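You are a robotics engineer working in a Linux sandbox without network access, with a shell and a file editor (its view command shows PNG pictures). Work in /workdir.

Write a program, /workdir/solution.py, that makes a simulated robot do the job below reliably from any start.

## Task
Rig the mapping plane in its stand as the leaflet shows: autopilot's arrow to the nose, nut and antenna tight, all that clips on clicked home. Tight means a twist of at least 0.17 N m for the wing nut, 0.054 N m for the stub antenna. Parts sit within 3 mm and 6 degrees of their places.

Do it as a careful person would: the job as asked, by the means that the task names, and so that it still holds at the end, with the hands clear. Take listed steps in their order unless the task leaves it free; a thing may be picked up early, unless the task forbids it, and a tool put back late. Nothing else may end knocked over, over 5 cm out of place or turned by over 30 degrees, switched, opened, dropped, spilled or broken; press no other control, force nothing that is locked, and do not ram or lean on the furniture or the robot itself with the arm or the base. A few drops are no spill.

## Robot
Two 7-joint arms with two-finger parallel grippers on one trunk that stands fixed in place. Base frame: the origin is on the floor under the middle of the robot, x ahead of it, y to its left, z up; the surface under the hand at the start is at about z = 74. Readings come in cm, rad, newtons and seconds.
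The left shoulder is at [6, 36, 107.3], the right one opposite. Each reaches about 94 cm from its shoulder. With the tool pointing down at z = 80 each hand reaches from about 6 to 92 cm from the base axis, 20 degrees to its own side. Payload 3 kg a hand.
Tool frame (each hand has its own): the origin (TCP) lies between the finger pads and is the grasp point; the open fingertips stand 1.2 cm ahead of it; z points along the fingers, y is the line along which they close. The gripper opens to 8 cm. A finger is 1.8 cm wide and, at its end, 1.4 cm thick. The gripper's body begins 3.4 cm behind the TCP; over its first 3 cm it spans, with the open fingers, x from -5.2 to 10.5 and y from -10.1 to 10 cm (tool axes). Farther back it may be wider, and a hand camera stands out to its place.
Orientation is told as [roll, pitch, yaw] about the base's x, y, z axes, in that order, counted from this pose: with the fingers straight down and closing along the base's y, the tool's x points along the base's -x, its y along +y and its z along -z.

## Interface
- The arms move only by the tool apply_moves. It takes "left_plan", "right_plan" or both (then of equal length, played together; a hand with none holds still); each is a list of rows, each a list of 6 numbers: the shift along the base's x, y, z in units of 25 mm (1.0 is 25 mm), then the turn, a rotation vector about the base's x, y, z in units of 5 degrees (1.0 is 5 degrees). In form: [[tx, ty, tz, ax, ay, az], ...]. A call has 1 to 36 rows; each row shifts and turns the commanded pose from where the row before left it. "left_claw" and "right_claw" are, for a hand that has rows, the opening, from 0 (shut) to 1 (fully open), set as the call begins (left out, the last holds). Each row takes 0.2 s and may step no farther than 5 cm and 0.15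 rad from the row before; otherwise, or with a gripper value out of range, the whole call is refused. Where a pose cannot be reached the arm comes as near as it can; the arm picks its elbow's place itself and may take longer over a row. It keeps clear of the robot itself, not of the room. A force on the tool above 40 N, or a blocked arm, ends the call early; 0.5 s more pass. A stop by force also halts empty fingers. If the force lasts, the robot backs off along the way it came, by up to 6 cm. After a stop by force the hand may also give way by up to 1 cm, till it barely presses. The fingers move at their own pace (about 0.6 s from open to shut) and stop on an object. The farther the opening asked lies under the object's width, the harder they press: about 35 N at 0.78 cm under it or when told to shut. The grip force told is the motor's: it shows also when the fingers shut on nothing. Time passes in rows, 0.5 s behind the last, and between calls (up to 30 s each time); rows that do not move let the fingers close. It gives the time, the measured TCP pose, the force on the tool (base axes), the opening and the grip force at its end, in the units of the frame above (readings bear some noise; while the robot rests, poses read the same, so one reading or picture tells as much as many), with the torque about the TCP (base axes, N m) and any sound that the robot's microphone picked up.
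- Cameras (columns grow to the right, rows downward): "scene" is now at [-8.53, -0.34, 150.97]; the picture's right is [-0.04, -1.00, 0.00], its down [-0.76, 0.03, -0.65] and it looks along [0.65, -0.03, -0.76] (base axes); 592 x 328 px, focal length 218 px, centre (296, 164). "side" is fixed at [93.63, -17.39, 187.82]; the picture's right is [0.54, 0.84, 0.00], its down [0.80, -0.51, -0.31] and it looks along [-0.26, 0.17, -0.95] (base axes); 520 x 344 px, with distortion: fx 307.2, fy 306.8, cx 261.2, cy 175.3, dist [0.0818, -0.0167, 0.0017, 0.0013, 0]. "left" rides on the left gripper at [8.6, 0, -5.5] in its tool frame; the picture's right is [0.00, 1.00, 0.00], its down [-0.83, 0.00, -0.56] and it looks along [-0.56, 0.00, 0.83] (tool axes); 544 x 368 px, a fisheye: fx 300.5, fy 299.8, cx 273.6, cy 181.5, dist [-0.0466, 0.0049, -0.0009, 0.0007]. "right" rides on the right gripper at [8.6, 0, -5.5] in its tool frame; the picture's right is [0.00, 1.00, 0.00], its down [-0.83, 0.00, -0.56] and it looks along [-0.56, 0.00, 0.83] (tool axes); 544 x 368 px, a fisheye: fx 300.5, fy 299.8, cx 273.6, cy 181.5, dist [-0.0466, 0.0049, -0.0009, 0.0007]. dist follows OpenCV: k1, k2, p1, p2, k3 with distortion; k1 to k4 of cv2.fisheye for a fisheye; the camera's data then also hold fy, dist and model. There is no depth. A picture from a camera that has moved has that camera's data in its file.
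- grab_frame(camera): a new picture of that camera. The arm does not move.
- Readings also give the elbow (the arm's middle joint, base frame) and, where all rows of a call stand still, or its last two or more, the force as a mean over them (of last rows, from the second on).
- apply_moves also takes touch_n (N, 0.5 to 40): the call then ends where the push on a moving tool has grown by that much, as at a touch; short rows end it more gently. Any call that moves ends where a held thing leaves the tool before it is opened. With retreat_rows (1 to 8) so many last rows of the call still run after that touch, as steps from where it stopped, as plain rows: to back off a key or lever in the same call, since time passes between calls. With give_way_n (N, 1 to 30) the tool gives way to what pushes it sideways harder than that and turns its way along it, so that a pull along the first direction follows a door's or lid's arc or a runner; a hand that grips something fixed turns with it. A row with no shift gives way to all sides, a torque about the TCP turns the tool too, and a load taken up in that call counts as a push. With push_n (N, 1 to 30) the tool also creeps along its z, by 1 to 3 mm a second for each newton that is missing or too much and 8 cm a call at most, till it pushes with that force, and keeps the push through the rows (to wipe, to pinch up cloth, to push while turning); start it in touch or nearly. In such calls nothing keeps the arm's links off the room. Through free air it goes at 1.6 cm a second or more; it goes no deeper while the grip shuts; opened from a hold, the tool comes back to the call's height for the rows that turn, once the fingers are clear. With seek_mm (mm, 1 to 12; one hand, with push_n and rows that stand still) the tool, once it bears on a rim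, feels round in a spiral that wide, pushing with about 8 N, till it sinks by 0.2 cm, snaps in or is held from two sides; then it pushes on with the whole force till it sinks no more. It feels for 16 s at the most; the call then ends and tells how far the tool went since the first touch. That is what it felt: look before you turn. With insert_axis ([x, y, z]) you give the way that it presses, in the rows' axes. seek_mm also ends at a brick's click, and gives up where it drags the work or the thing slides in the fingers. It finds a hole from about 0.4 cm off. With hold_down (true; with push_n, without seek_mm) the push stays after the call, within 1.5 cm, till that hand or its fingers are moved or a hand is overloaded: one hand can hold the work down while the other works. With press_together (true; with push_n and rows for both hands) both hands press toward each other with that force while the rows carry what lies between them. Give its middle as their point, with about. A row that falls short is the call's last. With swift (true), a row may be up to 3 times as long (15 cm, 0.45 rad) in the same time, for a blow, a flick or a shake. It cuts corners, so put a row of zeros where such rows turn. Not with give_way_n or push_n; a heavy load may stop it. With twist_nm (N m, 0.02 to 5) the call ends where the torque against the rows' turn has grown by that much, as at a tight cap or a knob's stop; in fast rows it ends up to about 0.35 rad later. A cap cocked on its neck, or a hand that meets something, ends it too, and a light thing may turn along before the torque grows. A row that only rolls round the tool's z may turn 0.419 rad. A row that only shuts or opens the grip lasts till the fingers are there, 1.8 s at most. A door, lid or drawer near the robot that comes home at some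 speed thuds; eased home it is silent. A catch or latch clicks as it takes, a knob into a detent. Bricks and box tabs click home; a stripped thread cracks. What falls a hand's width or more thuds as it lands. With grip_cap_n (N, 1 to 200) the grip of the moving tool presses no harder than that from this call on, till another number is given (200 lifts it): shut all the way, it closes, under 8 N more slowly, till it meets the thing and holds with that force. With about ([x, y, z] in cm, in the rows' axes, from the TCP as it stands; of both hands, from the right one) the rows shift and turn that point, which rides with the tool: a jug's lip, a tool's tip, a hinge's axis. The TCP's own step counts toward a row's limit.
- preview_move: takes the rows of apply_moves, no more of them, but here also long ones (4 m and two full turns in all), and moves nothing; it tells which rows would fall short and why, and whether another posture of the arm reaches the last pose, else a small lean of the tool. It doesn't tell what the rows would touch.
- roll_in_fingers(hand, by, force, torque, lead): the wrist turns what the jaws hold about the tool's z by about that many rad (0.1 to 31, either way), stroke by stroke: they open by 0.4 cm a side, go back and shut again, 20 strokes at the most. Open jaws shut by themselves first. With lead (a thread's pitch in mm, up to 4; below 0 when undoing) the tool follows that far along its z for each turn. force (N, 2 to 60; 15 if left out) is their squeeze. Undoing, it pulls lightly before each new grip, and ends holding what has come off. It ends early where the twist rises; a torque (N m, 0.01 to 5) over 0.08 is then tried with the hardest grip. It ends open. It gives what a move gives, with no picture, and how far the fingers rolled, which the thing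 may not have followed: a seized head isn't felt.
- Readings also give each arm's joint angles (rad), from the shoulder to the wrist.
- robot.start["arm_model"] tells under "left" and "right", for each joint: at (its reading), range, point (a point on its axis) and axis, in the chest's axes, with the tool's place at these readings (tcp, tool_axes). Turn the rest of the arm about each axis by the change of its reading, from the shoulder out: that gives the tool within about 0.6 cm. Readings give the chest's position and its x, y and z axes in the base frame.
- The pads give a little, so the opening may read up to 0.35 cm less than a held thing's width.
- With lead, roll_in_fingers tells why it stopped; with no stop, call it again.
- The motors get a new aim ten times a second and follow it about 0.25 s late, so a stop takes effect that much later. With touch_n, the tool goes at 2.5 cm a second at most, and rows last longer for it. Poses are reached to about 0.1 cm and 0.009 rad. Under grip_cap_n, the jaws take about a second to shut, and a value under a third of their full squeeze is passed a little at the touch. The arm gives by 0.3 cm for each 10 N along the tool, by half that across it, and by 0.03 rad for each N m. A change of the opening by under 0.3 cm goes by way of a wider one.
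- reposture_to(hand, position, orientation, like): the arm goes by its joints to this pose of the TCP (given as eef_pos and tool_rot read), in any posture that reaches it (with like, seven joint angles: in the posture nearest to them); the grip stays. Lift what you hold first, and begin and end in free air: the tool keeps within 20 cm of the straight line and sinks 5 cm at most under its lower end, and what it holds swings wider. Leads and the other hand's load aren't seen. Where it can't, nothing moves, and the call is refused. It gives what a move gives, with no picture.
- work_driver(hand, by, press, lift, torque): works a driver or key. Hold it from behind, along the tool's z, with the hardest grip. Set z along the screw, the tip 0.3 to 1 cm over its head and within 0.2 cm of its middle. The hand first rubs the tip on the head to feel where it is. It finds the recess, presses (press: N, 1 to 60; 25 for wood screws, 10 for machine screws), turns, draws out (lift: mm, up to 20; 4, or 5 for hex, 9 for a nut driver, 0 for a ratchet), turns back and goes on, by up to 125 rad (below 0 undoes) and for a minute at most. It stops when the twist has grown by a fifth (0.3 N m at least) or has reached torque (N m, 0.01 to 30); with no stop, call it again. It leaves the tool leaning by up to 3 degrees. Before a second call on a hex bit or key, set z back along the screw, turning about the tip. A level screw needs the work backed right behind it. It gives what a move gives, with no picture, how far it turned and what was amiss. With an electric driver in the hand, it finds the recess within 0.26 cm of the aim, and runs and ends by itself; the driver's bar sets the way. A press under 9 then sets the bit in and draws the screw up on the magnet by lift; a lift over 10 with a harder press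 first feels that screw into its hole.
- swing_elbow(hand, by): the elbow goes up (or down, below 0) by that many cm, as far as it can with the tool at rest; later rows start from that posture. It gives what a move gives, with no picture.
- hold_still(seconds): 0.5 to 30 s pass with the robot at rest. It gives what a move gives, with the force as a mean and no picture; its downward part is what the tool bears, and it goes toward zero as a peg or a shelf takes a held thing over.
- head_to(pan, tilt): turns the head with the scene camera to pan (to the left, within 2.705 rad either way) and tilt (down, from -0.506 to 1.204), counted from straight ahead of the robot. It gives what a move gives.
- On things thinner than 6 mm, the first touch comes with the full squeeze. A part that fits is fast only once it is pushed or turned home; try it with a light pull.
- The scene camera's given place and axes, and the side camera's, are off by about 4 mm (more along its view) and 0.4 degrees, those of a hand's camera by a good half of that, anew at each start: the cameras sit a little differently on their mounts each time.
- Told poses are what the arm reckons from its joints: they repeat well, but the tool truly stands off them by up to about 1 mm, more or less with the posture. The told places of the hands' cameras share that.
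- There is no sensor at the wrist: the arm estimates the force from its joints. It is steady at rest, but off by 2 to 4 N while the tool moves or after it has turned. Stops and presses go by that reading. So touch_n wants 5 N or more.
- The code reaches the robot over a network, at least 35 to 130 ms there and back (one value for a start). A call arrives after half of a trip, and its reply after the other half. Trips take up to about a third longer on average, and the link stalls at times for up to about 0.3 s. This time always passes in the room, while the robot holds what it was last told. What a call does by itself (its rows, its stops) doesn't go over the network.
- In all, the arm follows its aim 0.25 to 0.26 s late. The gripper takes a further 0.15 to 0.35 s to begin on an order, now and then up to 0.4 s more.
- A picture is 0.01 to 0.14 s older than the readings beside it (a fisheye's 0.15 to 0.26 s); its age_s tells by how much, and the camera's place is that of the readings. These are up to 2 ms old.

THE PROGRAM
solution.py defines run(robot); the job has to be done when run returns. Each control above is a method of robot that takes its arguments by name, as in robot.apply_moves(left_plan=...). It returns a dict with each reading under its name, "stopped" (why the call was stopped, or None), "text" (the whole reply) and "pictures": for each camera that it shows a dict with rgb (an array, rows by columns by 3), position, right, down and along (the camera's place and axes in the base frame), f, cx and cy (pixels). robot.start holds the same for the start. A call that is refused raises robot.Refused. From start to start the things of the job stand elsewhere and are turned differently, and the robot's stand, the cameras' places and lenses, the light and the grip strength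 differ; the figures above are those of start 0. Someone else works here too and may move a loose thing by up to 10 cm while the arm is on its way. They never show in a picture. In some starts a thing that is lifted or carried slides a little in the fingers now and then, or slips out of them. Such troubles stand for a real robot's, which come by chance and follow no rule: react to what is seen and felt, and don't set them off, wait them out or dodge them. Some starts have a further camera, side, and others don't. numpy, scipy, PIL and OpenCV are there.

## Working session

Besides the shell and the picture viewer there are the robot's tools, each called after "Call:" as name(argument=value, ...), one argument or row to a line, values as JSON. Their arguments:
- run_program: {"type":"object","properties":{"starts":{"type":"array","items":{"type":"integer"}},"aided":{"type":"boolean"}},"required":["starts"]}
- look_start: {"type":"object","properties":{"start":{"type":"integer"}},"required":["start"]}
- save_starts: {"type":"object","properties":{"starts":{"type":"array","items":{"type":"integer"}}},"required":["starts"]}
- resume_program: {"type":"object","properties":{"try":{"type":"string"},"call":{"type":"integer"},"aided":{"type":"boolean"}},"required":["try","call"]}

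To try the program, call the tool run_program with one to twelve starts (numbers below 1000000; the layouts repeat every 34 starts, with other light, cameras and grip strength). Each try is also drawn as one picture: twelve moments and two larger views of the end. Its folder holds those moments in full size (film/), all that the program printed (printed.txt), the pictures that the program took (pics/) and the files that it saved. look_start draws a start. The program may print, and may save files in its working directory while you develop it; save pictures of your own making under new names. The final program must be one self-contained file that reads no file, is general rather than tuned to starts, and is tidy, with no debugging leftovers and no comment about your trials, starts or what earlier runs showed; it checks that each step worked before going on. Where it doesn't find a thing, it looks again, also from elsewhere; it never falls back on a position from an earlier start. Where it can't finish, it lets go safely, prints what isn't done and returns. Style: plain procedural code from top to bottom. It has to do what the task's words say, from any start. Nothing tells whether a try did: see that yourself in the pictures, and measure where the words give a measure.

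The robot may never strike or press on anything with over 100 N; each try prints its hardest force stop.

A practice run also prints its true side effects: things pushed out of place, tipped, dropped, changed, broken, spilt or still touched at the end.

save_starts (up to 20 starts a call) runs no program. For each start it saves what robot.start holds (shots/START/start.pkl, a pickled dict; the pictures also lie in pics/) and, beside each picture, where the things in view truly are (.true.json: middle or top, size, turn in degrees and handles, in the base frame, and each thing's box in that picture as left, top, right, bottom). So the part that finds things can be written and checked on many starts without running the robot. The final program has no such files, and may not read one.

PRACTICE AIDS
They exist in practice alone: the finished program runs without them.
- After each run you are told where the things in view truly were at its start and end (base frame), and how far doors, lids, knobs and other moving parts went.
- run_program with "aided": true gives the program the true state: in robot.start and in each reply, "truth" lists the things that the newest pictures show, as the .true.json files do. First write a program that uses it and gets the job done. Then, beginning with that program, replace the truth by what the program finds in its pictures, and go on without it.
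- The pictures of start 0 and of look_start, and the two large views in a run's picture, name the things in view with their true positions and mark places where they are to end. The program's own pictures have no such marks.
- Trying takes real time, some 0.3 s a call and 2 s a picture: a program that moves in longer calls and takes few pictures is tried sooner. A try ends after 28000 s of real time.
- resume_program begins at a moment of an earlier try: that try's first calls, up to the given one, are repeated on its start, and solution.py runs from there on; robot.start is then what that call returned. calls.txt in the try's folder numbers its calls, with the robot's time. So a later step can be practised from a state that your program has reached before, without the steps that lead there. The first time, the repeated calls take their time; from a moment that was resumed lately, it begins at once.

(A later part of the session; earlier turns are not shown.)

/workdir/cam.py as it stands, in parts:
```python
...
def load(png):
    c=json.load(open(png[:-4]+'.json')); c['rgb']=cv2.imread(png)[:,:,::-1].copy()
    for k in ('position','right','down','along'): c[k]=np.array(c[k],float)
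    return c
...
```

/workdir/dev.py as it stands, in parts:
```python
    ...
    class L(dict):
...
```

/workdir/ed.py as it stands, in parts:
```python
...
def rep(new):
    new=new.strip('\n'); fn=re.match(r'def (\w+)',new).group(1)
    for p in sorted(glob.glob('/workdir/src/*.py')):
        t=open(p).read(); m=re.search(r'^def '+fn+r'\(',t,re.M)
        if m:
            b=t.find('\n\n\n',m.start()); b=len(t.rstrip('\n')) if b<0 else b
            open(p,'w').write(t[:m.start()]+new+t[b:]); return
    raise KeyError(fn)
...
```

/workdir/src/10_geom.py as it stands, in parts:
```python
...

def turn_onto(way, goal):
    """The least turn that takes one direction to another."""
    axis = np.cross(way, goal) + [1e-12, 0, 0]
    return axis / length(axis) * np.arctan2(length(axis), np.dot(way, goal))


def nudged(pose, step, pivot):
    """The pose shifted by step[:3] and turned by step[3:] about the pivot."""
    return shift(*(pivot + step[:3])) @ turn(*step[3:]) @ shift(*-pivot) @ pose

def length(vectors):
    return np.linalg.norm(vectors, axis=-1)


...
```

```bash
cd /workdir && cat src/80_handle.py src/90_run.py; cat build.py devtail.py sim.py ed.py
```

```text
# ---------------------------------------------------------------- handling

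def approach(part, tool, opening, over):
    """Come down over a part in two stages, fitting it anew at each; tool is in the part's frame."""
    travel(job.hand, raised(part.pose @ tool, 12), opening)
    views = [take_view(job.hand)]
    if refit(part, views, (12, 6, 3)):
        glide(job.hand, [raised(part.pose @ tool, over + 4), raised(part.pose @ tool, over)], pace=2.1, rest=1)
        views.append(take_view(job.hand))
        if refit(part, views, (8, 4, 3)):
            return
    lose(part)
    raise Trouble(f"the {part.kind} is not where it was")


def pick_up(part, plan):
    hand, width = plan.hand, plan.hold.width
    note("pick", part.kind, hand, "cost", plan.cost, plan.hold.point, "tilt", slant(part.pose @ plan.tool) / DEG, "to", plan.goal[:3, 3])  # DEV
    maps = height_maps(poses_of(part))[:2]

    def leeway(spare):
        fingers = carry(part.pose @ plan.tool, finger_points(width + spare))
        return margins_kept(fingers, maps) * (fingers[:, 2].min() > job.table + 0.05)

    work_with(hand)
    over = max(2.5, MODELS[part.kind].corners[:, 2].max() - plan.hold.floor + 0.8)
    approach(part, plan.tool, width + max((2.0, 1.4, 0.9, 0.5), key=leeway), over)
    tool = part.pose @ plan.tool
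    move(hand, [tool], pace=0.45, touch_n=10)
    if length(tool_pose(hand)[:3, 3] - tool[:3, 3]) > 0.35:
        lose(part)
        raise Trouble(f"the fingers did not get around the {part.kind}")
    move(hand, [], rest=2, opening=0)
    held = inverse(tool_pose(hand)) @ part.pose
    held = shift(y=-carry(held, plan.hold.point)[1]) @ held
    lose(part)
    if not -0.7 < job.now[hand + "_gripper_width"] - width < 0.3 or job.now[hand + "_gripper_width"] < 0.15:
        raise Trouble(f"the fingers did not close on the {part.kind}")
    job.load = Record(part=part, held=held, width=job.now[hand + "_gripper_width"], origin=tool_pose(hand) @ held)
    if part.kind.endswith("wing"):
        for hidden in job.things:
            if hidden.pose is None and hidden.kind in GRIPS:
                hidden.last_seen = part.last_seen
    glide(hand, [raised(tool, 0.6), raised(tool, 3)], pace=1.3)


def release():
    """Open the fingers a little and draw them up off the part."""
    part, hand = job.load.part, job.hand
    part.pose, width = tool_pose(hand) @ job.load.held, job.load.width
    job.load = None
    move(hand, [], rest=2, opening=width + 0.8)
    glide(hand, [raised(job.aim[hand], 1), raised(job.aim[hand], 7)], pace=2.1, rest=1)


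def set_down(goal):
    """Stand the held part on the table."""
    hand, part = job.hand, job.load.part
    travel(hand, raised(goal @ inverse(job.load.held), 10))
    refit_load([take_view(hand)])
    tool = goal @ inverse(job.load.held)
    glide(hand, [raised(tool, 4)], pace=2.1)
    if not move(hand, [raised(tool, 0.6)], pace=0.4, touch_n=8):
        move(hand, [raised(tool, -0.4)], pace=0.15, touch_n=6)
    check_load()
    release()
    part.pose = shift(*(part.pose - goal)[:2, 3]) @ goal
    if not refit(part, [take_view(hand)], (12, 6, 3)):
        lose(part)


def check_load():
    if job.now[job.hand + "_gripper_width"] < max(job.load.width - 0.5, 0.12):
        raise Trouble(f"the {job.load.part.kind} slipped out")


def let_go():
    """Get the working hand empty and up in the air, without letting anything fall."""
    hand = job.hand
    if job.load:
        try:
            check_load()
            set_down(job.load.origin)
        except Trouble:
            if job.load:
                job.load.part.last_seen, job.load = tool_pose(hand)[:3, 3], None
    move(hand, [], rest=2, opening=max(job.now[hand + "_gripper_width"] + 0.6, job.opening[hand]))
    move(hand, [raised(job.aim[hand], max(job.table + 16 - job.aim[hand][2, 3], 2))], pace=2.0)


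def slide(part, plan):
    note("slide", part.kind, plan.hand, plan.way, "tilt", slant(part.pose @ plan.tool) / DEG)  # DEV
    work_with(plan.hand)
    approach(part, plan.tool, 0, 3.0)
    tool = part.pose @ plan.tool
    glide(plan.hand, [raised(tool, 0.6)], pace=1.0)
    move(plan.hand, [raised(tool, -0.5)], pace=0.12, touch_n=6)
    move(plan.hand, [shift(*plan.way) @ job.aim[plan.hand]], pace=0.35, push_n=7, insert_axis=[0, 0, -1])
    part.pose = shift(*(job.aim[plan.hand] - tool)[:2, 3]) @ part.pose
    glide(plan.hand, [raised(job.aim[plan.hand], 12)], pace=2.5, rest=1, opening=WIDEST)
    if not refit(part, [take_view(plan.hand)], (16, 10, 6, 3)):
        lose(part)


def lookout(step, tool):
    """A pose high over the seat from which the camera sees much of the base, past the held part."""
    base, hand = thing_called(step.base), job.hand
    points = carry(base.pose, MODELS[base.kind].edge_points[::3])
    points = points[length(points - seat_pose(step)[:3, 3]) < 9]
    offsets = np.array(list(itertools.product((0, -5), (0, 5, -5, 10, -10), [0])))
    tools = [shift(*(tool[:3, :3] @ offset)[:2], step.depth + 7) @ tool for offset in offsets]
    costs = stance_costs(hand, tools, job.load.width, height_maps(poses_of()))[0] + 0.06 * length(offsets)
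    for k, pose in enumerate(tools):
        view = changed(job.last_view, tool=pose, pose=pose @ job.mount[hand], fingers=finger_poses(job.load.width),
                       load=[(step.kind, pose @ job.load.held)])
        costs[k] -= np.log(in_sight(view, points, near_to(poses_of(), step.kind, seat_pose(step))).sum() + 5)
    return tools[costs.argmin()]


def lower_in(step, place, offset):
    """Lower the held part till it bears, and give how far over its seat it then is."""
    hand = job.hand
    goal = thing_called(step.base).pose @ place
    tool, foot = shift(*offset) @ goal @ inverse(job.load.held), job.load.held[:3, 3]
    above = raised(tool, step.depth + 0.55)
    glide(hand, [raised(above, 0.7), above], pace=0.6, rest=1)
    miss = np.r_[carry(above, foot) - carry(tool_pose(hand), foot), turn_between(tool_pose(hand), above)]
    note("miss", miss[:3], miss[3:] / DEG)  # DEV
    tool = nudged(tool, 0.7 * miss, carry(tool, foot))
    glide(hand, [raised(tool, step.depth + 0.25)], pace=0.2)
    note("above", carry(tool_pose(hand), foot) - goal[:3, 3])  # DEV
    move(hand, [raised(tool, -0.6)], pace=0.14, touch_n=6)
    check_load()
    note("touch", carry(tool_pose(hand), foot) - goal[:3, 3])  # DEV
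    return height_over(goal)


def height_over(goal):
    return (tool_pose(job.hand) @ job.load.held - goal)[2, 3]


def screw_down(step):
    hand = job.hand
    for _ in range(4):
        reply = call("roll_in_fingers", hand=hand, by=31, force=20, torque=TWIST[step.kind] * 1.4, lead=0.8)
        note("rolled", height_over(seat_pose(step)))  # DEV
        if reply["stopped"]:
            break
    job.aim[hand] = tool_pose(hand)


def put_in(step, goal):
    """Bring the held part to its seat, put it home and make sure of it."""
    hand, part, base = job.hand, job.load.part, thing_called(step.base)
    place = inverse(base.pose) @ goal
    travel(hand, lookout(step, goal @ inverse(job.load.held)))
    views = [take_view(hand)]
    refit_load(views)
    refit(base, views, (10, 5, 3))
    home = 0.7 if step.kind in TWIST else 0.25
    for offset in ((0, 0), (0, 0), (0.15, 0), (-0.15, 0)):
        tool = base.pose @ place @ inverse(job.load.held)
        over = max(job.aim[hand][2, 3] - tool[2, 3] - 2, step.depth + 2.2)
        glide(hand, [raised(tool, over), raised(tool, step.depth + 2.2)], pace=2.1, rest=1)
        views.append(take_view(hand))
        refit_load(views)
        refit(base, views, (6, 4, 3))
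        job.heard = ""
        if lower_in(step, place, offset) > home:
            move(hand, [], rest=4, push_n=10, seek_mm=3, insert_axis=[0, 0, -1])
            note("seek", height_over(base.pose @ place))  # DEV
        if height_over(base.pose @ place) < home:
            break
        glide(hand, [raised(job.aim[hand], step.depth + 1)], pace=0.6)
        views = []
    else:
        raise Trouble(f"the {part.kind} does not go in")
    if step.kind in TWIST:
        screw_down(step)
    else:
        start = job.aim[hand]
        move(hand, [raised(start, -0.65)], pace=0.15, rest=1)
        move(hand, [start])
    release()
    part.pose = base.pose @ place
    views = [take_view(hand)]
    refit(base, views, (6, 4, 3))
    others = near_to(poses_of(part), part.kind, part.pose)
    seen = fit_pose(views, part.kind, part.pose, [0.1, 0.1, 0.3, 0.05, 0.05, 0.05], others, (10, 6, 3))
    note("sits", (inverse(base.pose @ place) @ seen)[:3, 3], turn_between(base.pose @ place, seen) / DEG,  # DEV
         agreement(views, part.kind, seen, others), job.heard)  # DEV
    part.pose, part.seated = base.pose @ place, True


# ---------------------------------------------------------------- the job

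def move_aside(part):
    """Take one step toward having the part upright and easy to get at; tells whether there was one."""
    part, plan = clearing_plan(part) or (part, None)
    part.moves += 1
    if hasattr(plan, "way"):
        slide(part, plan)
    elif plan:
        pick_up(part, plan)
        set_down(plan.goal)
    return plan is not None


def part_for(number):
    """The part for this step; of two alike, the one farther left goes to the left wing."""
    alike = [thing for thing in job.things if thing.kind == STEPS[number].kind and not thing.seated]
    alike.sort(key=lambda thing: np.inf if thing.pose is None else -thing.pose[1, 3])
    for later, thing in enumerate(alike):
        thing.step = number + later
    return alike[0]


def advance(number):
    """Do the next thing that this step needs; tells whether its part is now seated."""
    part = part_for(number)
    for thing in job.things:
        if thing.pose is None and thing.last_seen is not None:
            search(thing)
    if part.pose is None:
        uncover(part)
        return False
    for other in loose_parts():
        if other is not part and other.moves < 5 and would_be_shut_in(other, number) and move_aside(other):
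            return False
    plans = seat_plans(part, part.pose, poses_of(part))
    if not plans:
        if not move_aside(part):
            raise Trouble(f"there is no way to get at the {part.kind}")
        return False
    pick_up(part, plans[0])
    put_in(STEPS[number], plans[0].goal)
    return True


def rig(number):
    troubles = []
    for _ in range(30):
        try:
            if advance(number):
                return
        except Trouble as trouble:
            note("TROUBLE", trouble)  # DEV
            troubles.append(str(trouble))
            let_go()
            if len(troubles) > 7:
                break
    raise Trouble(troubles[-1] if troubles else "no way to its seat")


def begin(robot):
    job.robot, job.now = robot, dict(robot.start)
    chest = shift(*job.now["chest position"])
    chest[:3, :3] = np.transpose(job.now["chest axes"])
    for hand in HANDS:
        arm = {name: np.array(values, float) for name, values in job.now["arm_model"][hand].items()}
        tool = shift(*arm["tcp"])
        tool[:3, :3] = Rotation.from_matrix(arm["tool_axes"].T).as_matrix()
        job.arms[hand] = Record(chest=chest, tool=tool, at=arm["at"], ranges=arm["range"], points=arm["point"],
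                                axes=arm["axis"] / length(arm["axis"])[:, None])
        job.aim[hand], job.opening[hand] = tool_pose(hand), WIDEST
    survey()


def run(robot):
    done = 0
    try:
        begin(robot)
        for number in range(len(STEPS)):
            rig(number)
            done += 1
    except Trouble as trouble:
        print(f"Stopped: {trouble}. Not done:", ", ".join(step.kind for step in STEPS[done:]))
    park(job.hand)
import glob,re,sys,os
"""build.py [final] [state=runs/.../stateNN.pkl] [last=N]"""
t=''.join(open(f).read() for f in sorted(glob.glob('/workdir/src/*.py')))
t=re.sub(r'(\d\.\d+)e0',r'\1',t); conf={}; extra=''
for a in sys.argv[1:]:
    if a.startswith('state='):
        import pickle
        conf['state']=os.path.abspath(a[6:]); print('resume at call',pickle.load(open(a[6:],'rb'))[1])
    elif a.startswith('exp='): extra=open(a[4:]).read()
    elif '=' in a: conf[a.split('=')[0]]=eval(a.split('=')[1])
if 'final' in sys.argv:
    t=''.join(l for l in t.splitlines(True) if not l.rstrip().endswith('# DEV')); t=re.sub(r'\n{4,}','\n\n\n',t).rstrip('\n')+'\n'
else: t+=open('/workdir/devtail.py').read()+'_CONF = %r\n'%conf+extra
compile(t,'solution.py','exec'); open('/workdir/solution.py','w').write(t)


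# ---- development logging (never part of the final file)
import os as _os, pickle as _pickle, time as _time, glob as _glob, json as _json, traceback as _tb
_START = int(_os.getcwd().split("start")[-1].split("_")[0]) if "start" in _os.getcwd() else -1
_LOG = open("log.txt", "a"); _N = Record(call=0, view=0, step=0, first=0)
def _fmt(x):
    if isinstance(x, np.ndarray): return "[" + " ".join("%.2f" % v for v in x.ravel()) + "]"
    if isinstance(x, (float, np.floating)): return "%.2f" % x
    if isinstance(x, (tuple, list)): return "(" + " ".join(map(_fmt, x)) + ")"
    return str(x)
def note(*a):
    _LOG.write(" ".join(map(_fmt, a)) + "\n"); _LOG.flush()
_call, _take_view, _rig, _begin, _run = call, take_view, rig, begin, run
_SKIP = ("clock", "left", "right", "chest", "head pan", "stops so far")
def call(control, **a):
    _N.call += 1
    try: r = _call(control, **a)
    except Exception as e:
        note("  !REFUSED", control, repr(e)); _N.call -= 1; raise
    h = a.get("hand") or ("left" if "left_plan" in a else "right" if "right_plan" in a else job.hand)
    extra = [l for l in r["text"].split("\n") if not (l.startswith(_SKIP) and (l.split(":")[0] in r or "joints allow" in l or l.startswith("stops")))]
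    extra = [l.replace("the force on the tool changed by as much as was asked", "touch").replace("; the commanded pose now lies on the row's line, as far along as the tool got", "").replace("stopped in ", "").replace(" hand)", ")") for l in extra]
    opts = {k.split("_")[-1] if "claw" in k else k: round(v, 2) if isinstance(v, float) else v for k, v in a.items() if "plan" not in k and k not in ("hand", "position", "orientation", "like", "insert_axis")}
    note("  #%d %.0fs" % (_N.call, r["clock"]), h[0], len(a.get(h + "_plan", ())) or control, *("%s=%s" % kv for kv in opts.items()), np.array(r[h + "_eef_pos"]), "F", str(r[h + "_force"]).replace(",", ""), "w", r[h + "_gripper_width"], "G%.0f" % r[h + "_grip_force"], *(["|"] + extra if extra else []))
    return r
def take_view(hand):
    v = _take_view(hand); _N.call += 1; _N.view += 1; v.number = _N.view; v.call = _N.call
    cv2.imwrite("v%03d.png" % v.number, v.image[:, :, ::-1])
    with open("views.pkl", "ab") as f: _pickle.dump({**vars(v), "image": None, "things": [(t.kind, t.pose) for t in job.things]}, f)
    note("  view", v.number)
    return v
def rig(k):
    step = STEPS[k]
    if k < _N.first or k > _CONF.get("last", 99) or k not in _CONF.get("steps", range(99)): return
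    _pickle.dump(({n: v for n, v in vars(job).items() if n not in ("robot", "now")}, _N.call), open("state%02d.pkl" % k, "wb"))
    note("==== step", k, step.kind, "call", _N.call, "cpu %.0f" % _time.process_time(), "real %.0f" % (_time.time() - _N.t0))
    return _rig(k)
def begin(robot):
    _N.t0 = _time.time()
    if robot.start["clock"] > 1:
        state, _N.call = _pickle.load(open(_CONF["state"], "rb")); vars(job).update(state)
        job.robot, job.now = robot, dict(robot.start); _N.first = int(_CONF["state"][-6:-4])
        if "left_eef_pos" not in job.now: call("hold_still", seconds=0.5)
    else: _begin(robot)
def run(robot):
    if "clock" not in robot.start: robot.start["clock"] = 99
    try: _run(robot)
    except Exception:
        note("CRASH", _tb.format_exc()); print(_tb.format_exc()[-700:])
    note("==== end", "cpu %.0f" % _time.process_time(), "real %.0f" % (_time.time() - _N.t0))
from dev import *
import dev
st=pickle.load(open('shots/0/start.pkl','rb')); dev.survey=lambda:0; begin(Record(start=st)); WW=pickle.load(open('worlds.pkl','rb'))
def pick(part,plan):
    job.load=Record(part=part,plan=plan,tilt=slant(part.pose@plan.tool)/DEG,cost=0); job.hand=plan.hand
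def down(goal): l=job.load; print(f'[{l.part.kind} t{l.tilt:.0f}'+(' ASKEW %.1f'%l.plan.hold.cost+str(l.plan.hold.ways[0].round(1))+' f%.1f'%l.plan.hold.floor)*(ASKEW in l.plan.hold.uses)+']',end=' '); l.part.pose=goal; job.load=None
def put(step,goal):
    l=job.load; l.part.pose=goal; l.part.seated=True; job.load=None
    if l.plan.cost>4.5: print(f'{l.part.kind}({l.plan.cost:.1f} t{l.tilt:.0f})',end=' ')
def sl(part,plan): print(f'[SLIDE {part.kind} {length(plan.way):.0f} t{slant(part.pose@plan.tool)/DEG:.0f}]',end=' '); part.pose=shift(*plan.way)@part.pose
dev.pick_up,dev.set_down,dev.put_in,dev.slide=pick,down,put,sl
def play(W):
    job.things=[new_thing(*w) for w in W]; job.top=np.zeros(MAP_SIZE,bool); F=W[0][1]
    a,b=map_cells(np.array([[F[0,3]-30,F[1,3]-66],[F[0,3]+45,F[1,3]+66]])); job.top[a[0]:a[1],b[0]:b[1]]=1
    for n in {t.step for t in loose_parts()}: part_for(n)
    for n,step in enumerate(STEPS):
        if not any(t.kind==step.kind for t in loose_parts()): job.things.append(new_thing(step.kind,seat_pose(step))); job.things[-1].seated=True; continue
        try:
            for i in range(14):
                if advance(n): break
            else: raise Trouble('loop')
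        except Trouble as e:
            p=part_for(n); print('!!FAIL',step.kind,e,p.pose[:2,3].round(),end=' '); p.pose=seat_pose(step); p.seated=True
if __name__=='__main__':
  for s in map(int,sys.argv[1:]):
    if s in WW: t=time.time(); print(s,end=': '); play(WW[s]); print('%.0fs'%(time.time()-t),flush=True)
"""rep(file, name, text): replace a top-level function; sub(file, old, new): replace a unique string"""
import glob,re
def path(f): return glob.glob(f'/workdir/src/{f}*.py')[0]
def rep(new):
    new=new.strip('\n'); fn=re.match(r'def (\w+)',new).group(1)
    for p in sorted(glob.glob('/workdir/src/*.py')):
        t=open(p).read(); m=re.search(r'^def '+fn+r'\(',t,re.M)
        if m:
            b=t.find('\n\n\n',m.start()); b=len(t.rstrip('\n')) if b<0 else b
            open(p,'w').write(t[:m.start()]+new+t[b:]); return
    raise KeyError(fn)
def drop(fn):
    for p in sorted(glob.glob('/workdir/src/*.py')):
        t=open(p).read(); m=re.search(r'^def '+fn+r'\(',t,re.M)
        if m:
            b=t.find('\n\n\n',m.start())
            open(p,'w').write(t[:m.start()]+t[b+3:] if b>=0 else t[:m.start()].rstrip('\n')+'\n'); return
    raise KeyError(fn)
def sub(old,new,n=1):
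    hits=[p for p in sorted(glob.glob('/workdir/src/*.py')) if old in open(p).read()]
    assert sum(open(p).read().count(old) for p in hits)==n or (n==0 and hits),(old,hits,sum(open(p).read().count(old) for p in hits))
    for p in hits:
        t=open(p).read(); open(p,'w').write(t.replace(old,new))
```

View /workdir/start0/pics/000_scene.png

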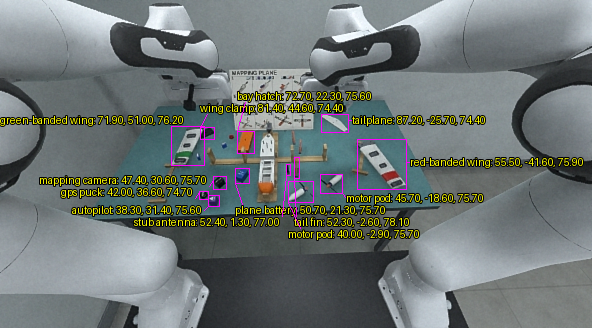

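```bash
cd /workdir && cat dev.py dbg1.py; cat > e1.py <<'EOF'
from ed import *
rep('''
def turn_onto(way, goal):
    """The least turn that takes one direction to another."""
    axis = np.cross(way, goal)
    angle = np.arctan2(length(axis), np.dot(way, goal))
    if length(axis) < 1e-9:
        axis = np.cross(way, np.eye(3)[np.abs(way).argmin()])
    return axis / length(axis) * angle
''')
EOF
python e1.py; python build.py; python - <<'EOF'
import pickle,numpy as np
W=pickle.load(open('/workdir/worlds.pkl','rb'))
for s,w in sorted(W.items()):
    F=w[0][1]; L=[p for k,p in w if k=='leaflet']
    t=F@[16,0,0,1]; a=F@[7.8,0,0,1]
    d=lambda p:min(np.hypot(p[0]-6,p[1]-36),np.hypot(p[0]-6,p[1]+36))
    print(s,F[:3,3].round(1),round(np.degrees(np.arctan2(F[1,0],F[0,0])),1),'tail %.1f ant %.1f'%(d(t),d(a)),(L[0][:3,3]-F[:3,3]).round(1) if L else None)
EOF
```

```text
import os
os.environ['OPENBLAS_NUM_THREADS']='1'
import glob,pickle,re,sys,time,numpy as np,cv2
from meas import stack,frame,gam
np.set_printoptions(precision=3,suppress=True,linewidth=170)
def source(upto='99'):
    return ''.join(open(f).read() for f in sorted(glob.glob('/workdir/src/*.py')) if os.path.basename(f)[:2]<=upto)
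open('/tmp/_all.py','w').write(source()); exec(compile(source(),'/tmp/_all.py','exec'))
def tool_of(st,h):
    T=np.eye(4); T[:3,:3]=Rotation.from_euler('xyz',st[h+'_tool_rot']).as_matrix()@np.diag([-1.,1,-1]); T[:3,3]=st[h+'_eef_pos']; return T
def mkview(c,mount=None):
    h=c['hand']; T=tool_of(c['state'],h)
    v=Record(image=c['rgb'],tool=T,pose=T@(MOUNT if mount is None else mount[h]),lens=[float(x) for x in (c['f'],c['fy'],c['cx'],c['cy'],*c['dist'])],fingers=finger_poses(c['state'][h+'_gripper_width']),hand=h,state=c['state'],tag=c.get('tag'),load=[])
    v.table=table_colour(v.image)
    return v
def loadviews(path,mount=None): return [mkview(c,mount) for c in pickle.load(open(glob.glob(f'/workdir/runs/{path}*/shots.pkl')[0],'rb'))]
def overlay(view,items,size=400,others=(),box=None,g=0.7,pad=12):
    cs=[c for c in (edge_cues(view,k,p,others,3) for k,p in items) if c]
    if not cs and box is None: return np.zeros((10,10,3),np.uint8)
    if box is None:
        px=np.vstack([c.pixels for c in cs]); x0,y0=np.maximum(px.min(0)-pad,0).astype(int); x1,y1=np.minimum(px.max(0)+pad,[544,368]).astype(int)
    else: x0,y0,x1,y1=box
    sc=size/max(x1-x0,(y1-y0)); im=cv2.resize(gam(view.image[y0:y1,x0:x1],g),None,fx=sc,fy=sc,interpolation=cv2.INTER_CUBIC)
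    for c in cs:
        ok=(c.strength*(abs(c.offsets)<1)).max(1)>.3
        for p,o in zip(c.pixels,ok):
            x,y=np.round((p-[x0,y0]+.5)*sc-.5).astype(int)
            if 0<=y<im.shape[0]-1 and 0<=x<im.shape[1]-1: im[y:y+1+(sc>1.3),x:x+1+(sc>1.3)]=(0,255,0) if o else (255,0,255)
    return im
KIND={'autopilot':'autopilot','bay hatch':'hatch','gps puck':'gps','green-banded wing':'green wing','red-banded wing':'red wing','mapping camera':'camera','motor pod':'pod','plane battery':'battery','stub antenna':'antenna','tail fin':'fin','tailplane':'tailplane','wing clamp':'clamp','wing nut':'nut','wing servo':'servo','winglet':'winglet'}
def true_things(s):
    from tr import truth
    out=[]
    for t in truth(s%34):
        k=KIND[t['name']]; p=frame(*t['centre'],t['yaw']+90)@shift(*-MODELS[k].middle)
        if t['tilt']==0: p[2,3]=t['foot_top_z'][0]
        out.append((k,p,t['tilt']))
    return out
def note(*a): print(*a)
def rundir(name): return sorted(glob.glob(f'/workdir/runs/{name}*') if '_' not in name else glob.glob(f'/workdir/runs/{name}'))[0]
def runviews(name):
    d=rundir(name); out={}
    with open(d+'/views.pkl','rb') as f:
        while True:
            try: v=Record(**pickle.load(f))
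            except EOFError: break
            out[v.number]=v
    S=sorted(glob.glob(d+'/state*.pkl')); mount=pickle.load(open(S[0],'rb'))[0]['mount'] if S else {h:MOUNT for h in HANDS}
    job.mount=mount
    class L(dict):
        def __getitem__(s,k):
            v=dict.__getitem__(s,k)
            if v.image is None: v.image=np.ascontiguousarray(cv2.imread(d+'/v%03d.png'%k)[:,:,::-1]); v.pose=v.tool@mount[v.hand]
            return v
    return L(out)
def loadstate(name,k): vars(job).update(pickle.load(open(rundir(name)+'/state%02d.pkl'%k,'rb'))[0])
from sim import *
def setup(s):
    W=WW[s]
    job.things=[new_thing(*w) for w in W]; job.top=np.zeros(MAP_SIZE,bool); F=W[0][1]
    a,b=map_cells(np.array([[F[0,3]-30,F[1,3]-66],[F[0,3]+45,F[1,3]+66]])); job.top[a[0]:a[1],b[0]:b[1]]=1
    for n in {t.step for t in loose_parts()}: part_for(n)
    return F
if __name__=='__main__':
  for s in sorted(WW):
    F=setup(s); out=[]
    for p in loose_parts():
        c=pick_cost(p.kind,p.pose,rigged_up_to(0))
        if c>3:
            L=inverse(F)@p.pose
            out.append('%s %.1f (%.1f,%.1f,%.0f°)'%(p.kind,c,L[0,3],L[1,3],heading(L)/DEG))
    print(s,F[:2,3].round(),out,flush=True)
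0 [60.5 10.1 74.1] 0.1 tail 75.2 ant 67.5 [21.9 -1.9  0.2]
1 [60.5 -5.  73.8] 0.1 tail 77.0 ant 69.6 [24.7 -3.4  0.2]
2 [65.4 -5.2 74.1] 0.0 tail 81.5 ant 74.0 [24.8  0.   0.2]
3 [55.5  0.  74. ] 0.3 tail 74.7 ant 67.6 [26.  -0.   0.3]
4 [60.5 -0.2 73.9] -0.0 tail 79.0 ant 71.8 [23.9  0.8  0.3]
5 [50.5  5.  74. ] -0.1 tail 68.0 ant 60.8 [23.   3.1  0.1]
6 [60.4 -0.  74. ] -0.1 tail 79.0 ant 71.8 [25.9  0.8  0.2]
7 [65.5 -5.1 73.9] -0.0 tail 81.5 ant 74.0 [22.2  2.2  0.3]
8 [60.6 -5.  73.8] 0.2 tail 77.1 ant 69.7 [24.9 -2.5  0.2]
9 [55.5  9.9 73.9] 0.1 tail 70.5 ant 62.9 [24.1  0.9  0.3]
10 [50.4  4.9 74.1] 0.1 tail 68.0 ant 60.8 [25.2  0.4  0.1]
11 [60.5 -5.1 73.9] -0.1 tail 77.0 ant 69.6 [25.3 -1.3  0.3]
12 [60.6  5.  74. ] 0.0 tail 77.1 ant 69.7 [ 24.3 -12.7   0.2]
13 [60.5 -0.  74. ] 0.0 tail 79.2 ant 72.0 [26.1 -0.1  0.2]
14 [55.4 -5.3 74. ] -0.1 tail 72.3 ant 64.9 [25.6 -2.3  0.2]
15 [55.5 10.  73.9] -0.0 tail 70.5 ant 62.9 [26.   2.4  0.2]
16 [65.4 -5.  73.9] 0.0 tail 81.5 ant 74.0 [26.5  0.7  0.2]
17 [70.5 -0.  74. ] 0.0 tail 88.2 ant 80.8 [26.  -1.6  0.3]
18 [70.5 -0.1 74.1] -0.1 tail 88.1 ant 80.7 [25.2 -4.4  0.1]
19 [60.5  4.9 73.9] -0.1 tail 77.1 ant 69.7 [24.4  2.9  0.3]
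20 [70.6 -5.2 74. ] -0.0 tail 86.3 ant 78.7 [26.   0.2  0. ]
21 [60.6 -5.2 73.9] 0.2 tail 77.1 ant 69.6 [25.7  0.5  0. ]
22 [55.3  0.  74. ] 0.0 tail 74.6 ant 67.5 [22.   1.8  0.2]
23 [65.4  9.9 73.9] -0.1 tail 79.8 ant 72.1 [25.9  0.9  0.2]
24 [60.4 15.  74. ] -0.1 tail 73.5 ant 65.6 [24.7 -7.6  0.2]
25 [60.5 -5.1 74.1] 0.2 tail 77.0 ant 69.6 [23.9 -4.2  0.2]
26 [60.4 -5.  74. ] -0.1 tail 76.9 ant 69.5 [25.7 -0.   0.3]
27 [70.4 -0.  74.1] -0.1 tail 88.1 ant 80.7 [25.4 -1.9  0.2]
28 [65.3 -5.1 74.1] -0.2 tail 81.4 ant 73.9 [25.8  2.5  0.2]
29 [60.4 -4.9 73.9] -0.0 tail 76.9 ant 69.5 [25.   4.1  0.3]
30 [60.7 -5.1 73.9] -0.2 tail 77.1 ant 69.7 [25.   1.9  0.2]
31 [50.6  4.9 73.9] -0.0 tail 68.2 ant 61.0 [25.2 -6.6  0.3]
32 [60.6  9.9 74. ] 0.0 tail 75.3 ant 67.6 [25.9 -1.4  0. ]
33 [60.5 -0.1 74.1] -0.1 tail 79.1 ant 71.9 [26.3 -8.6  0.3]
```

```bash
cd /workdir && cat exp1.py; ls runs | tail -20; grep -n -A40 "==== step 8" runs/010_*/log.txt | cut -c1-330 | grep -v "view" | sed -n 14,42p | sed 's/^runs[^ ]* *//'
```

```text
_CONF['steps']=[17] if _START%34==0 else [5,6,7,8]
def would_be_shut_in(part, number): return part.kind=='nut' and number==5 and part.moves==0
def screw_down(step):
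    hand=job.hand
    name={'nut':'wing nut','antenna':'stub antenna'}[step.kind]
    def read(tag,n=1):
        r=job.robot.grab_frame(camera=hand); _N.call+=1
        tr=r.get('truth'); tr=tr['things'] if isinstance(tr,dict) and 'things' in tr else tr
        t=[t for t in tr if t['name']==name]
        note('PROBE',tag,'G%.0f'%job.now[hand+'_grip_force'],*['%d'%x['yaw'] for x in t],job.heard); job.heard=''
    start=job.aim[hand]
    for _ in range(4):
        reply = call("roll_in_fingers", hand=hand, by=31, force=15, torque=TWIST[step.kind] * 1.15, lead=0.8)
        job.aim[hand]=tool_pose(hand)
        if reply["stopped"]: break
    read('rolled')
    def at(floor,yaw):
        t=start@turn(z=yaw); t[2,3]=seat_pose(step)[2,3]+floor+1.2; return t
    j=joints_now(hand)[6]; now=turn_between(start,job.aim[hand])@start[:3,2]
    ys=np.linspace(-1.5,1.5,7)+now; ys=ys[np.argmin(np.abs(solve_arm(hand,[at(2,y) for y in ys])[0][:,6]))]
    floor=2.6 if step.kind=='antenna' else 0.3
    move(hand,[at(floor,ys)],pace=0.4,rest=1)
    move(hand,[],rest=3,opening=0)
    move(hand,[job.aim[hand]@turn(z=-30*DEG)]); read('undone')
    for cap in (3,6,10,15,20,25,30,200):
        move(hand,[],rest=2,opening=3.3); move(hand,[at(floor,ys-20*DEG)])
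        move(hand,[],rest=8,opening=0,grip_cap_n=cap)
        move(hand,[job.aim[hand]@turn(z=k*3*DEG) for k in range(1,13)]); read('cap%d'%cap)
    if step.kind=='antenna':
        move(hand,[],rest=2,opening=3.0); move(hand,[at(1.45,ys-20*DEG)],pace=.3); 
        move(hand,[at(0.5,ys-20*DEG)],pace=.1,touch_n=6);  move(hand,[raised(job.aim[hand],.1)])
        move(hand,[],rest=3,opening=0); move(hand,[job.aim[hand]@turn(z=k*3*DEG) for k in range(1,20)]); read('collar w%.2f'%job.now[hand+'_gripper_width'])
        move(hand,[],rest=2,opening=3.0); move(hand,[at(floor,ys)],pace=.3)
    for i in range(2):
        call("roll_in_fingers", hand=hand, by=2, force=60, torque=2, lead=0.8); job.aim[hand]=tool_pose(hand); read('hardroll')
006_start1
006_start2
006_start3
006_start4
007_start0
007_start3
008_start0
008_start1
008_start25
008_start32
008_start4
008_start7
009_start0
009_start25
009_start34
010_start102
010_start136
010_start59
010_start68
010_start93
off [-0.42 0.06 0.50 -0.00 -0.34 0.03 0.20]
#104 157s l reposture_to [60.70 -5.01 94.12] F [-1.0 0.7 0.2] w 2.42 G44
hand nut wide [0.21 0.00 -0.19] tight [0.02 -0.00 -0.09] [0.01 2.35 0.00] 1.01 
fuselage [-0.12 0.04 0.01] [0.01 -0.00 -0.27] 0.69
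#106 159s l 4 [60.61 -5.01 89.31] F [0.0 0.3 1.7] w 2.42 G44
hand nut wide [0.18 -0.00 -0.17] tight [0.02 -0.00 -0.09] [0.01 2.35 0.00] 0.99 
fuselage [-0.01 -0.01 0.02] [0.01 0.02 -0.13] 0.72
#108 160s l 5 [60.59 -5.04 87.70] F [-0.5 -0.2 1.2] w 2.42 G44
[-0.02 0.06 -0.02] [0.04 -0.03 0.07]
#109 161s l 2 [60.61 -4.92 87.38] F [-0.7 -0.1 1.4] w 2.42 G44
[0.04 0.06 1.30]
#110 164s l 14 touch_n=6 [60.59 -4.97 86.52] F [-0.1 0.3 1.0] w 2.42 G44 | row 9 (left): touch
[0.02 0.01 0.44]
#111 228s l roll_in_fingers by=31 force=15 torque=0.2 lead=0.8 [60.51 -5.00 86.42] F [0.0 1.9 -1.4] w 3.88 G0 | fingers rolled: 16.93 strokes: 6
#112 293s l roll_in_fingers by=31 force=15 torque=0.2 lead=0.8 [60.55 -4.95 86.35] F [1.1 1.6 -2.1] w 3.84 G0 | fingers rolled: 15.708 strokes: 6
#113 333s l roll_in_fingers by=31 force=15 torque=0.2 lead=0.8 [60.51 -4.99 86.39] F [1.1 0.5 -0.8] w 3.81 G0 | fingers rolled: 5.934 strokes: 4 stopped: the twist at the wrist rose to the torque asked for
rolled G0 9 
#115 336s l 12 [60.55 -5.04 86.11] F [0.4 0.8 -0.6] w 3.81 G0
#116 337s l 3 claw=0.0 [60.54 -5.04 86.10] F [0.6 0.5 -0.4] w 2.39 G43
#117 339s l 4 [60.55 -5.03 86.10] F [-0.3 1.9 -2.7] w 2.39 G44
undone G44 39 
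#119 340s l 2 claw=0.41 [60.55 -5.02 86.10] F [1.8 1.4 -2.6] w 3.29 G0
#120 341s l 2 [60.55 -5.04 86.07] F [2.1 1.6 -2.6] w 3.29 G0
#121 345s l 8 grip_cap_n=3 claw=0.0 [60.54 -5.02 86.05] F [2.4 1.7 -1.8] w 2.48 G5
--
step 8 nut call 93 cpu 10 real 211
nut left cost 1.49 [0.00 0.00 1.15] tilt 0.00 to [60.47 -5.02 84.43]
#94 141s r 17 [36.94 -50.04 111.94] F [-0.6 0.5 2.3] w 6.17 G0
off [0.64 -0.12 -0.52 -0.02 -0.38 0.08 0.36]
```

```bash
cd /workdir && grep -h "roll_in_fingers" runs/008_start{0,1,4}/log.txt | cut -c1-360; grep -h "^sits" runs/008_*/log.txt | awk '{print}' | python -c "
import sys,re,numpy as np
L=[list(map(float,re.findall(r'-?\d+\.\d+',l)))[:7] for l in sys.stdin]
A=np.array(L).reshape(-1,18,7)
np.set_printoptions(precision=2,suppress=True)
for k in range(18): print(k,np.abs(A[:,k,:6]).max(0),A[:,k,6])
"
```

```text
  #229 418s l roll_in_fingers by=31 force=20 torque=0.24 lead=0.8 [60.46 10.04 86.23] F [-1.1 0.0 -1.3] w 3.79 T -0.11 | fingers rolled: 17.104 strokes: 6
  #230 483s l roll_in_fingers by=31 force=20 torque=0.24 lead=0.8 [60.45 10.02 86.30] F [-0.4 -0.7 -2.4] w 3.78 T -0.09 | fingers rolled: 15.708 strokes: 6
  #231 520s l roll_in_fingers by=31 force=20 torque=0.24 lead=0.8 [60.46 9.96 86.30] F [0.2 0.3 -0.3] w 3.78 T -0.14 | fingers rolled: 4.992 strokes: 4 stopped: the twist at the wrist rose to the torque asked for
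  #455 928s r roll_in_fingers by=31 force=20 torque=0.08 lead=0.8 [68.32 9.97 88.03] F [-2.7 0.5 3.6] w 1.83 T -0.16 | fingers rolled: 17.977 strokes: 7
  #456 1006s r roll_in_fingers by=31 force=20 torque=0.08 lead=0.8 [68.25 10.01 88.83] F [0.1 0.1 -0.7] w 1.78 T 0.02 | fingers rolled: 7.295 strokes: 8
  #457 1017s r roll_in_fingers by=31 force=20 torque=0.08 lead=0.8 [68.26 9.97 88.87] F [1.0 0.8 -1.1] w 1.65 T 0.09 | fingers rolled: 0.035 strokes: 2 stopped: the twist at the wrist rose to the torque asked for
  #303 563s l roll_in_fingers by=31 force=20 torque=0.24 lead=0.8 [60.44 -4.96 86.52] F [-3.2 1.8 0.9] w 3.81 T 0.08 | fingers rolled: 20.769 strokes: 7
  #304 626s l roll_in_fingers by=31 force=20 torque=0.24 lead=0.8 [60.46 -5.02 86.34] F [-2.1 0.4 -0.4] w 3.78 T -0.09 | fingers rolled: 15.533 strokes: 6
  #305 707s l roll_in_fingers by=31 force=20 torque=0.24 lead=0.8 [60.49 -4.95 86.49] F [-2.2 2.0 0.1] w 3.78 T 0.01 | fingers rolled: 13.247 strokes: 8 stopped: the twist at the wrist rose to the torque asked for
  #513 1095s r roll_in_fingers by=31 force=20 torque=0.08 lead=0.8 [68.36 -5.07 88.13] F [1.4 -1.1 1.6] w 1.80 T -0.02 | fingers rolled: 17.104 strokes: 6
  #514 1130s r roll_in_fingers by=31 force=20 torque=0.08 lead=0.8 [68.31 -5.10 88.28] F [-0.1 3.3 -3.1] w 1.77 T -0.15 | fingers rolled: 3.421 strokes: 4 stopped: the twist at the wrist rose to the torque asked for
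  #278 551s l roll_in_fingers by=31 force=20 torque=0.24 lead=0.8 [60.47 -0.04 86.13] F [1.3 -0.1 0.5] w 3.78 T -0.09 | fingers rolled: 18.5 strokes: 7
  #279 612s l roll_in_fingers by=31 force=20 torque=0.24 lead=0.8 [60.49 -0.06 85.98] F [0.9 -0.6 0.1] w 3.78 T 0.13 | fingers rolled: 15.708 strokes: 6
  #280 646s l roll_in_fingers by=31 force=20 torque=0.24 lead=0.8 [60.51 0.06 85.87] F [-1.3 2.1 0.7] w 3.78 T 0.13 | fingers rolled: 3.648 strokes: 4 stopped: the twist at the wrist rose to the torque asked for
  #493 1059s r roll_in_fingers by=31 force=20 torque=0.08 lead=0.8 [68.32 -0.08 88.00] F [-1.9 8.6 2.5] w 1.74 T -0.01 | fingers rolled: 17.977 strokes: 7
  #494 1081s r roll_in_fingers by=31 force=20 torque=0.08 lead=0.8 [68.31 -0.07 88.04] F [0.4 -0.6 -1.8] w 1.80 T 0.00 | fingers rolled: 0.559 strokes: 2 stopped: the twist at the wrist rose to the torque asked for
0 [0.12 0.04 0.09 0.33 0.69 0.56] [0.76 0.83 0.85 0.93 0.79 0.77]
1 [0.12 0.04 0.1  0.56 3.9  0.38] [0.91 0.8  0.92 0.93 0.92 0.84]
2 [0.13 0.04 0.16 1.09 2.1  0.5 ] [0.81 0.81 0.79 0.79 0.79 0.85]
3 [0.08 0.03 0.11 0.71 0.52 0.22] [0.85 0.88 0.85 0.8  0.82 0.85]
4 [0.07 0.08 0.04 3.82 2.69 0.46] [0.66 0.5  0.69 0.56 0.51 0.49]
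5 [0.04 0.04 0.06 0.42 0.42 0.68] [0.86 0.81 0.8  0.86 0.78 0.85]
6 [0.04 0.03 0.15 0.43 0.45 0.18] [0.84 0.76 0.8  0.8  0.77 0.78]
7 [0.1  0.03 0.13 0.35 0.66 0.32] [0.9  0.87 0.81 0.89 0.86 0.68]
8 [0.1  0.11 0.2  2.53 2.65 1.24] [0.95 0.95 0.96 0.96 0.97 0.96]
9 [0.18 0.03 0.27 0.92 2.82 0.84] [0.86 0.85 0.89 0.83 0.81 0.87]
10 [0.19 0.04 0.19 0.89 2.68 0.73] [0.87 0.69 0.84 0.88 0.85 0.84]
11 [0.03 0.02 0.09 0.7  0.47 1.26] [0.72 0.51 0.73 0.78 0.67 0.75]
12 [0.06 0.07 0.09 0.83 0.57 0.45] [0.76 0.67 0.69 0.68 0.72 0.74]
13 [0.07 0.02 0.25 0.38 1.66 0.62] [0.69 0.62 0.54 0.66 0.44 0.77]
14 [0.08 0.09 0.31 0.51 5.21 1.75] [0.78 0.71 0.6  0.79 0.61 0.65]
15 [0.08 0.13 0.15 0.17 0.57 0.1 ] [0.96 0.95 0.94 0.96 0.97 0.95]
16 [0.12 0.03 0.26 0.46 0.92 0.7 ] [0.9  0.85 0.86 0.87 0.85 0.84]
17 [0.11 0.07 0.19 0.74 0.72 0.17] [0.82 0.83 0.89 0.86 0.85 0.83]
```

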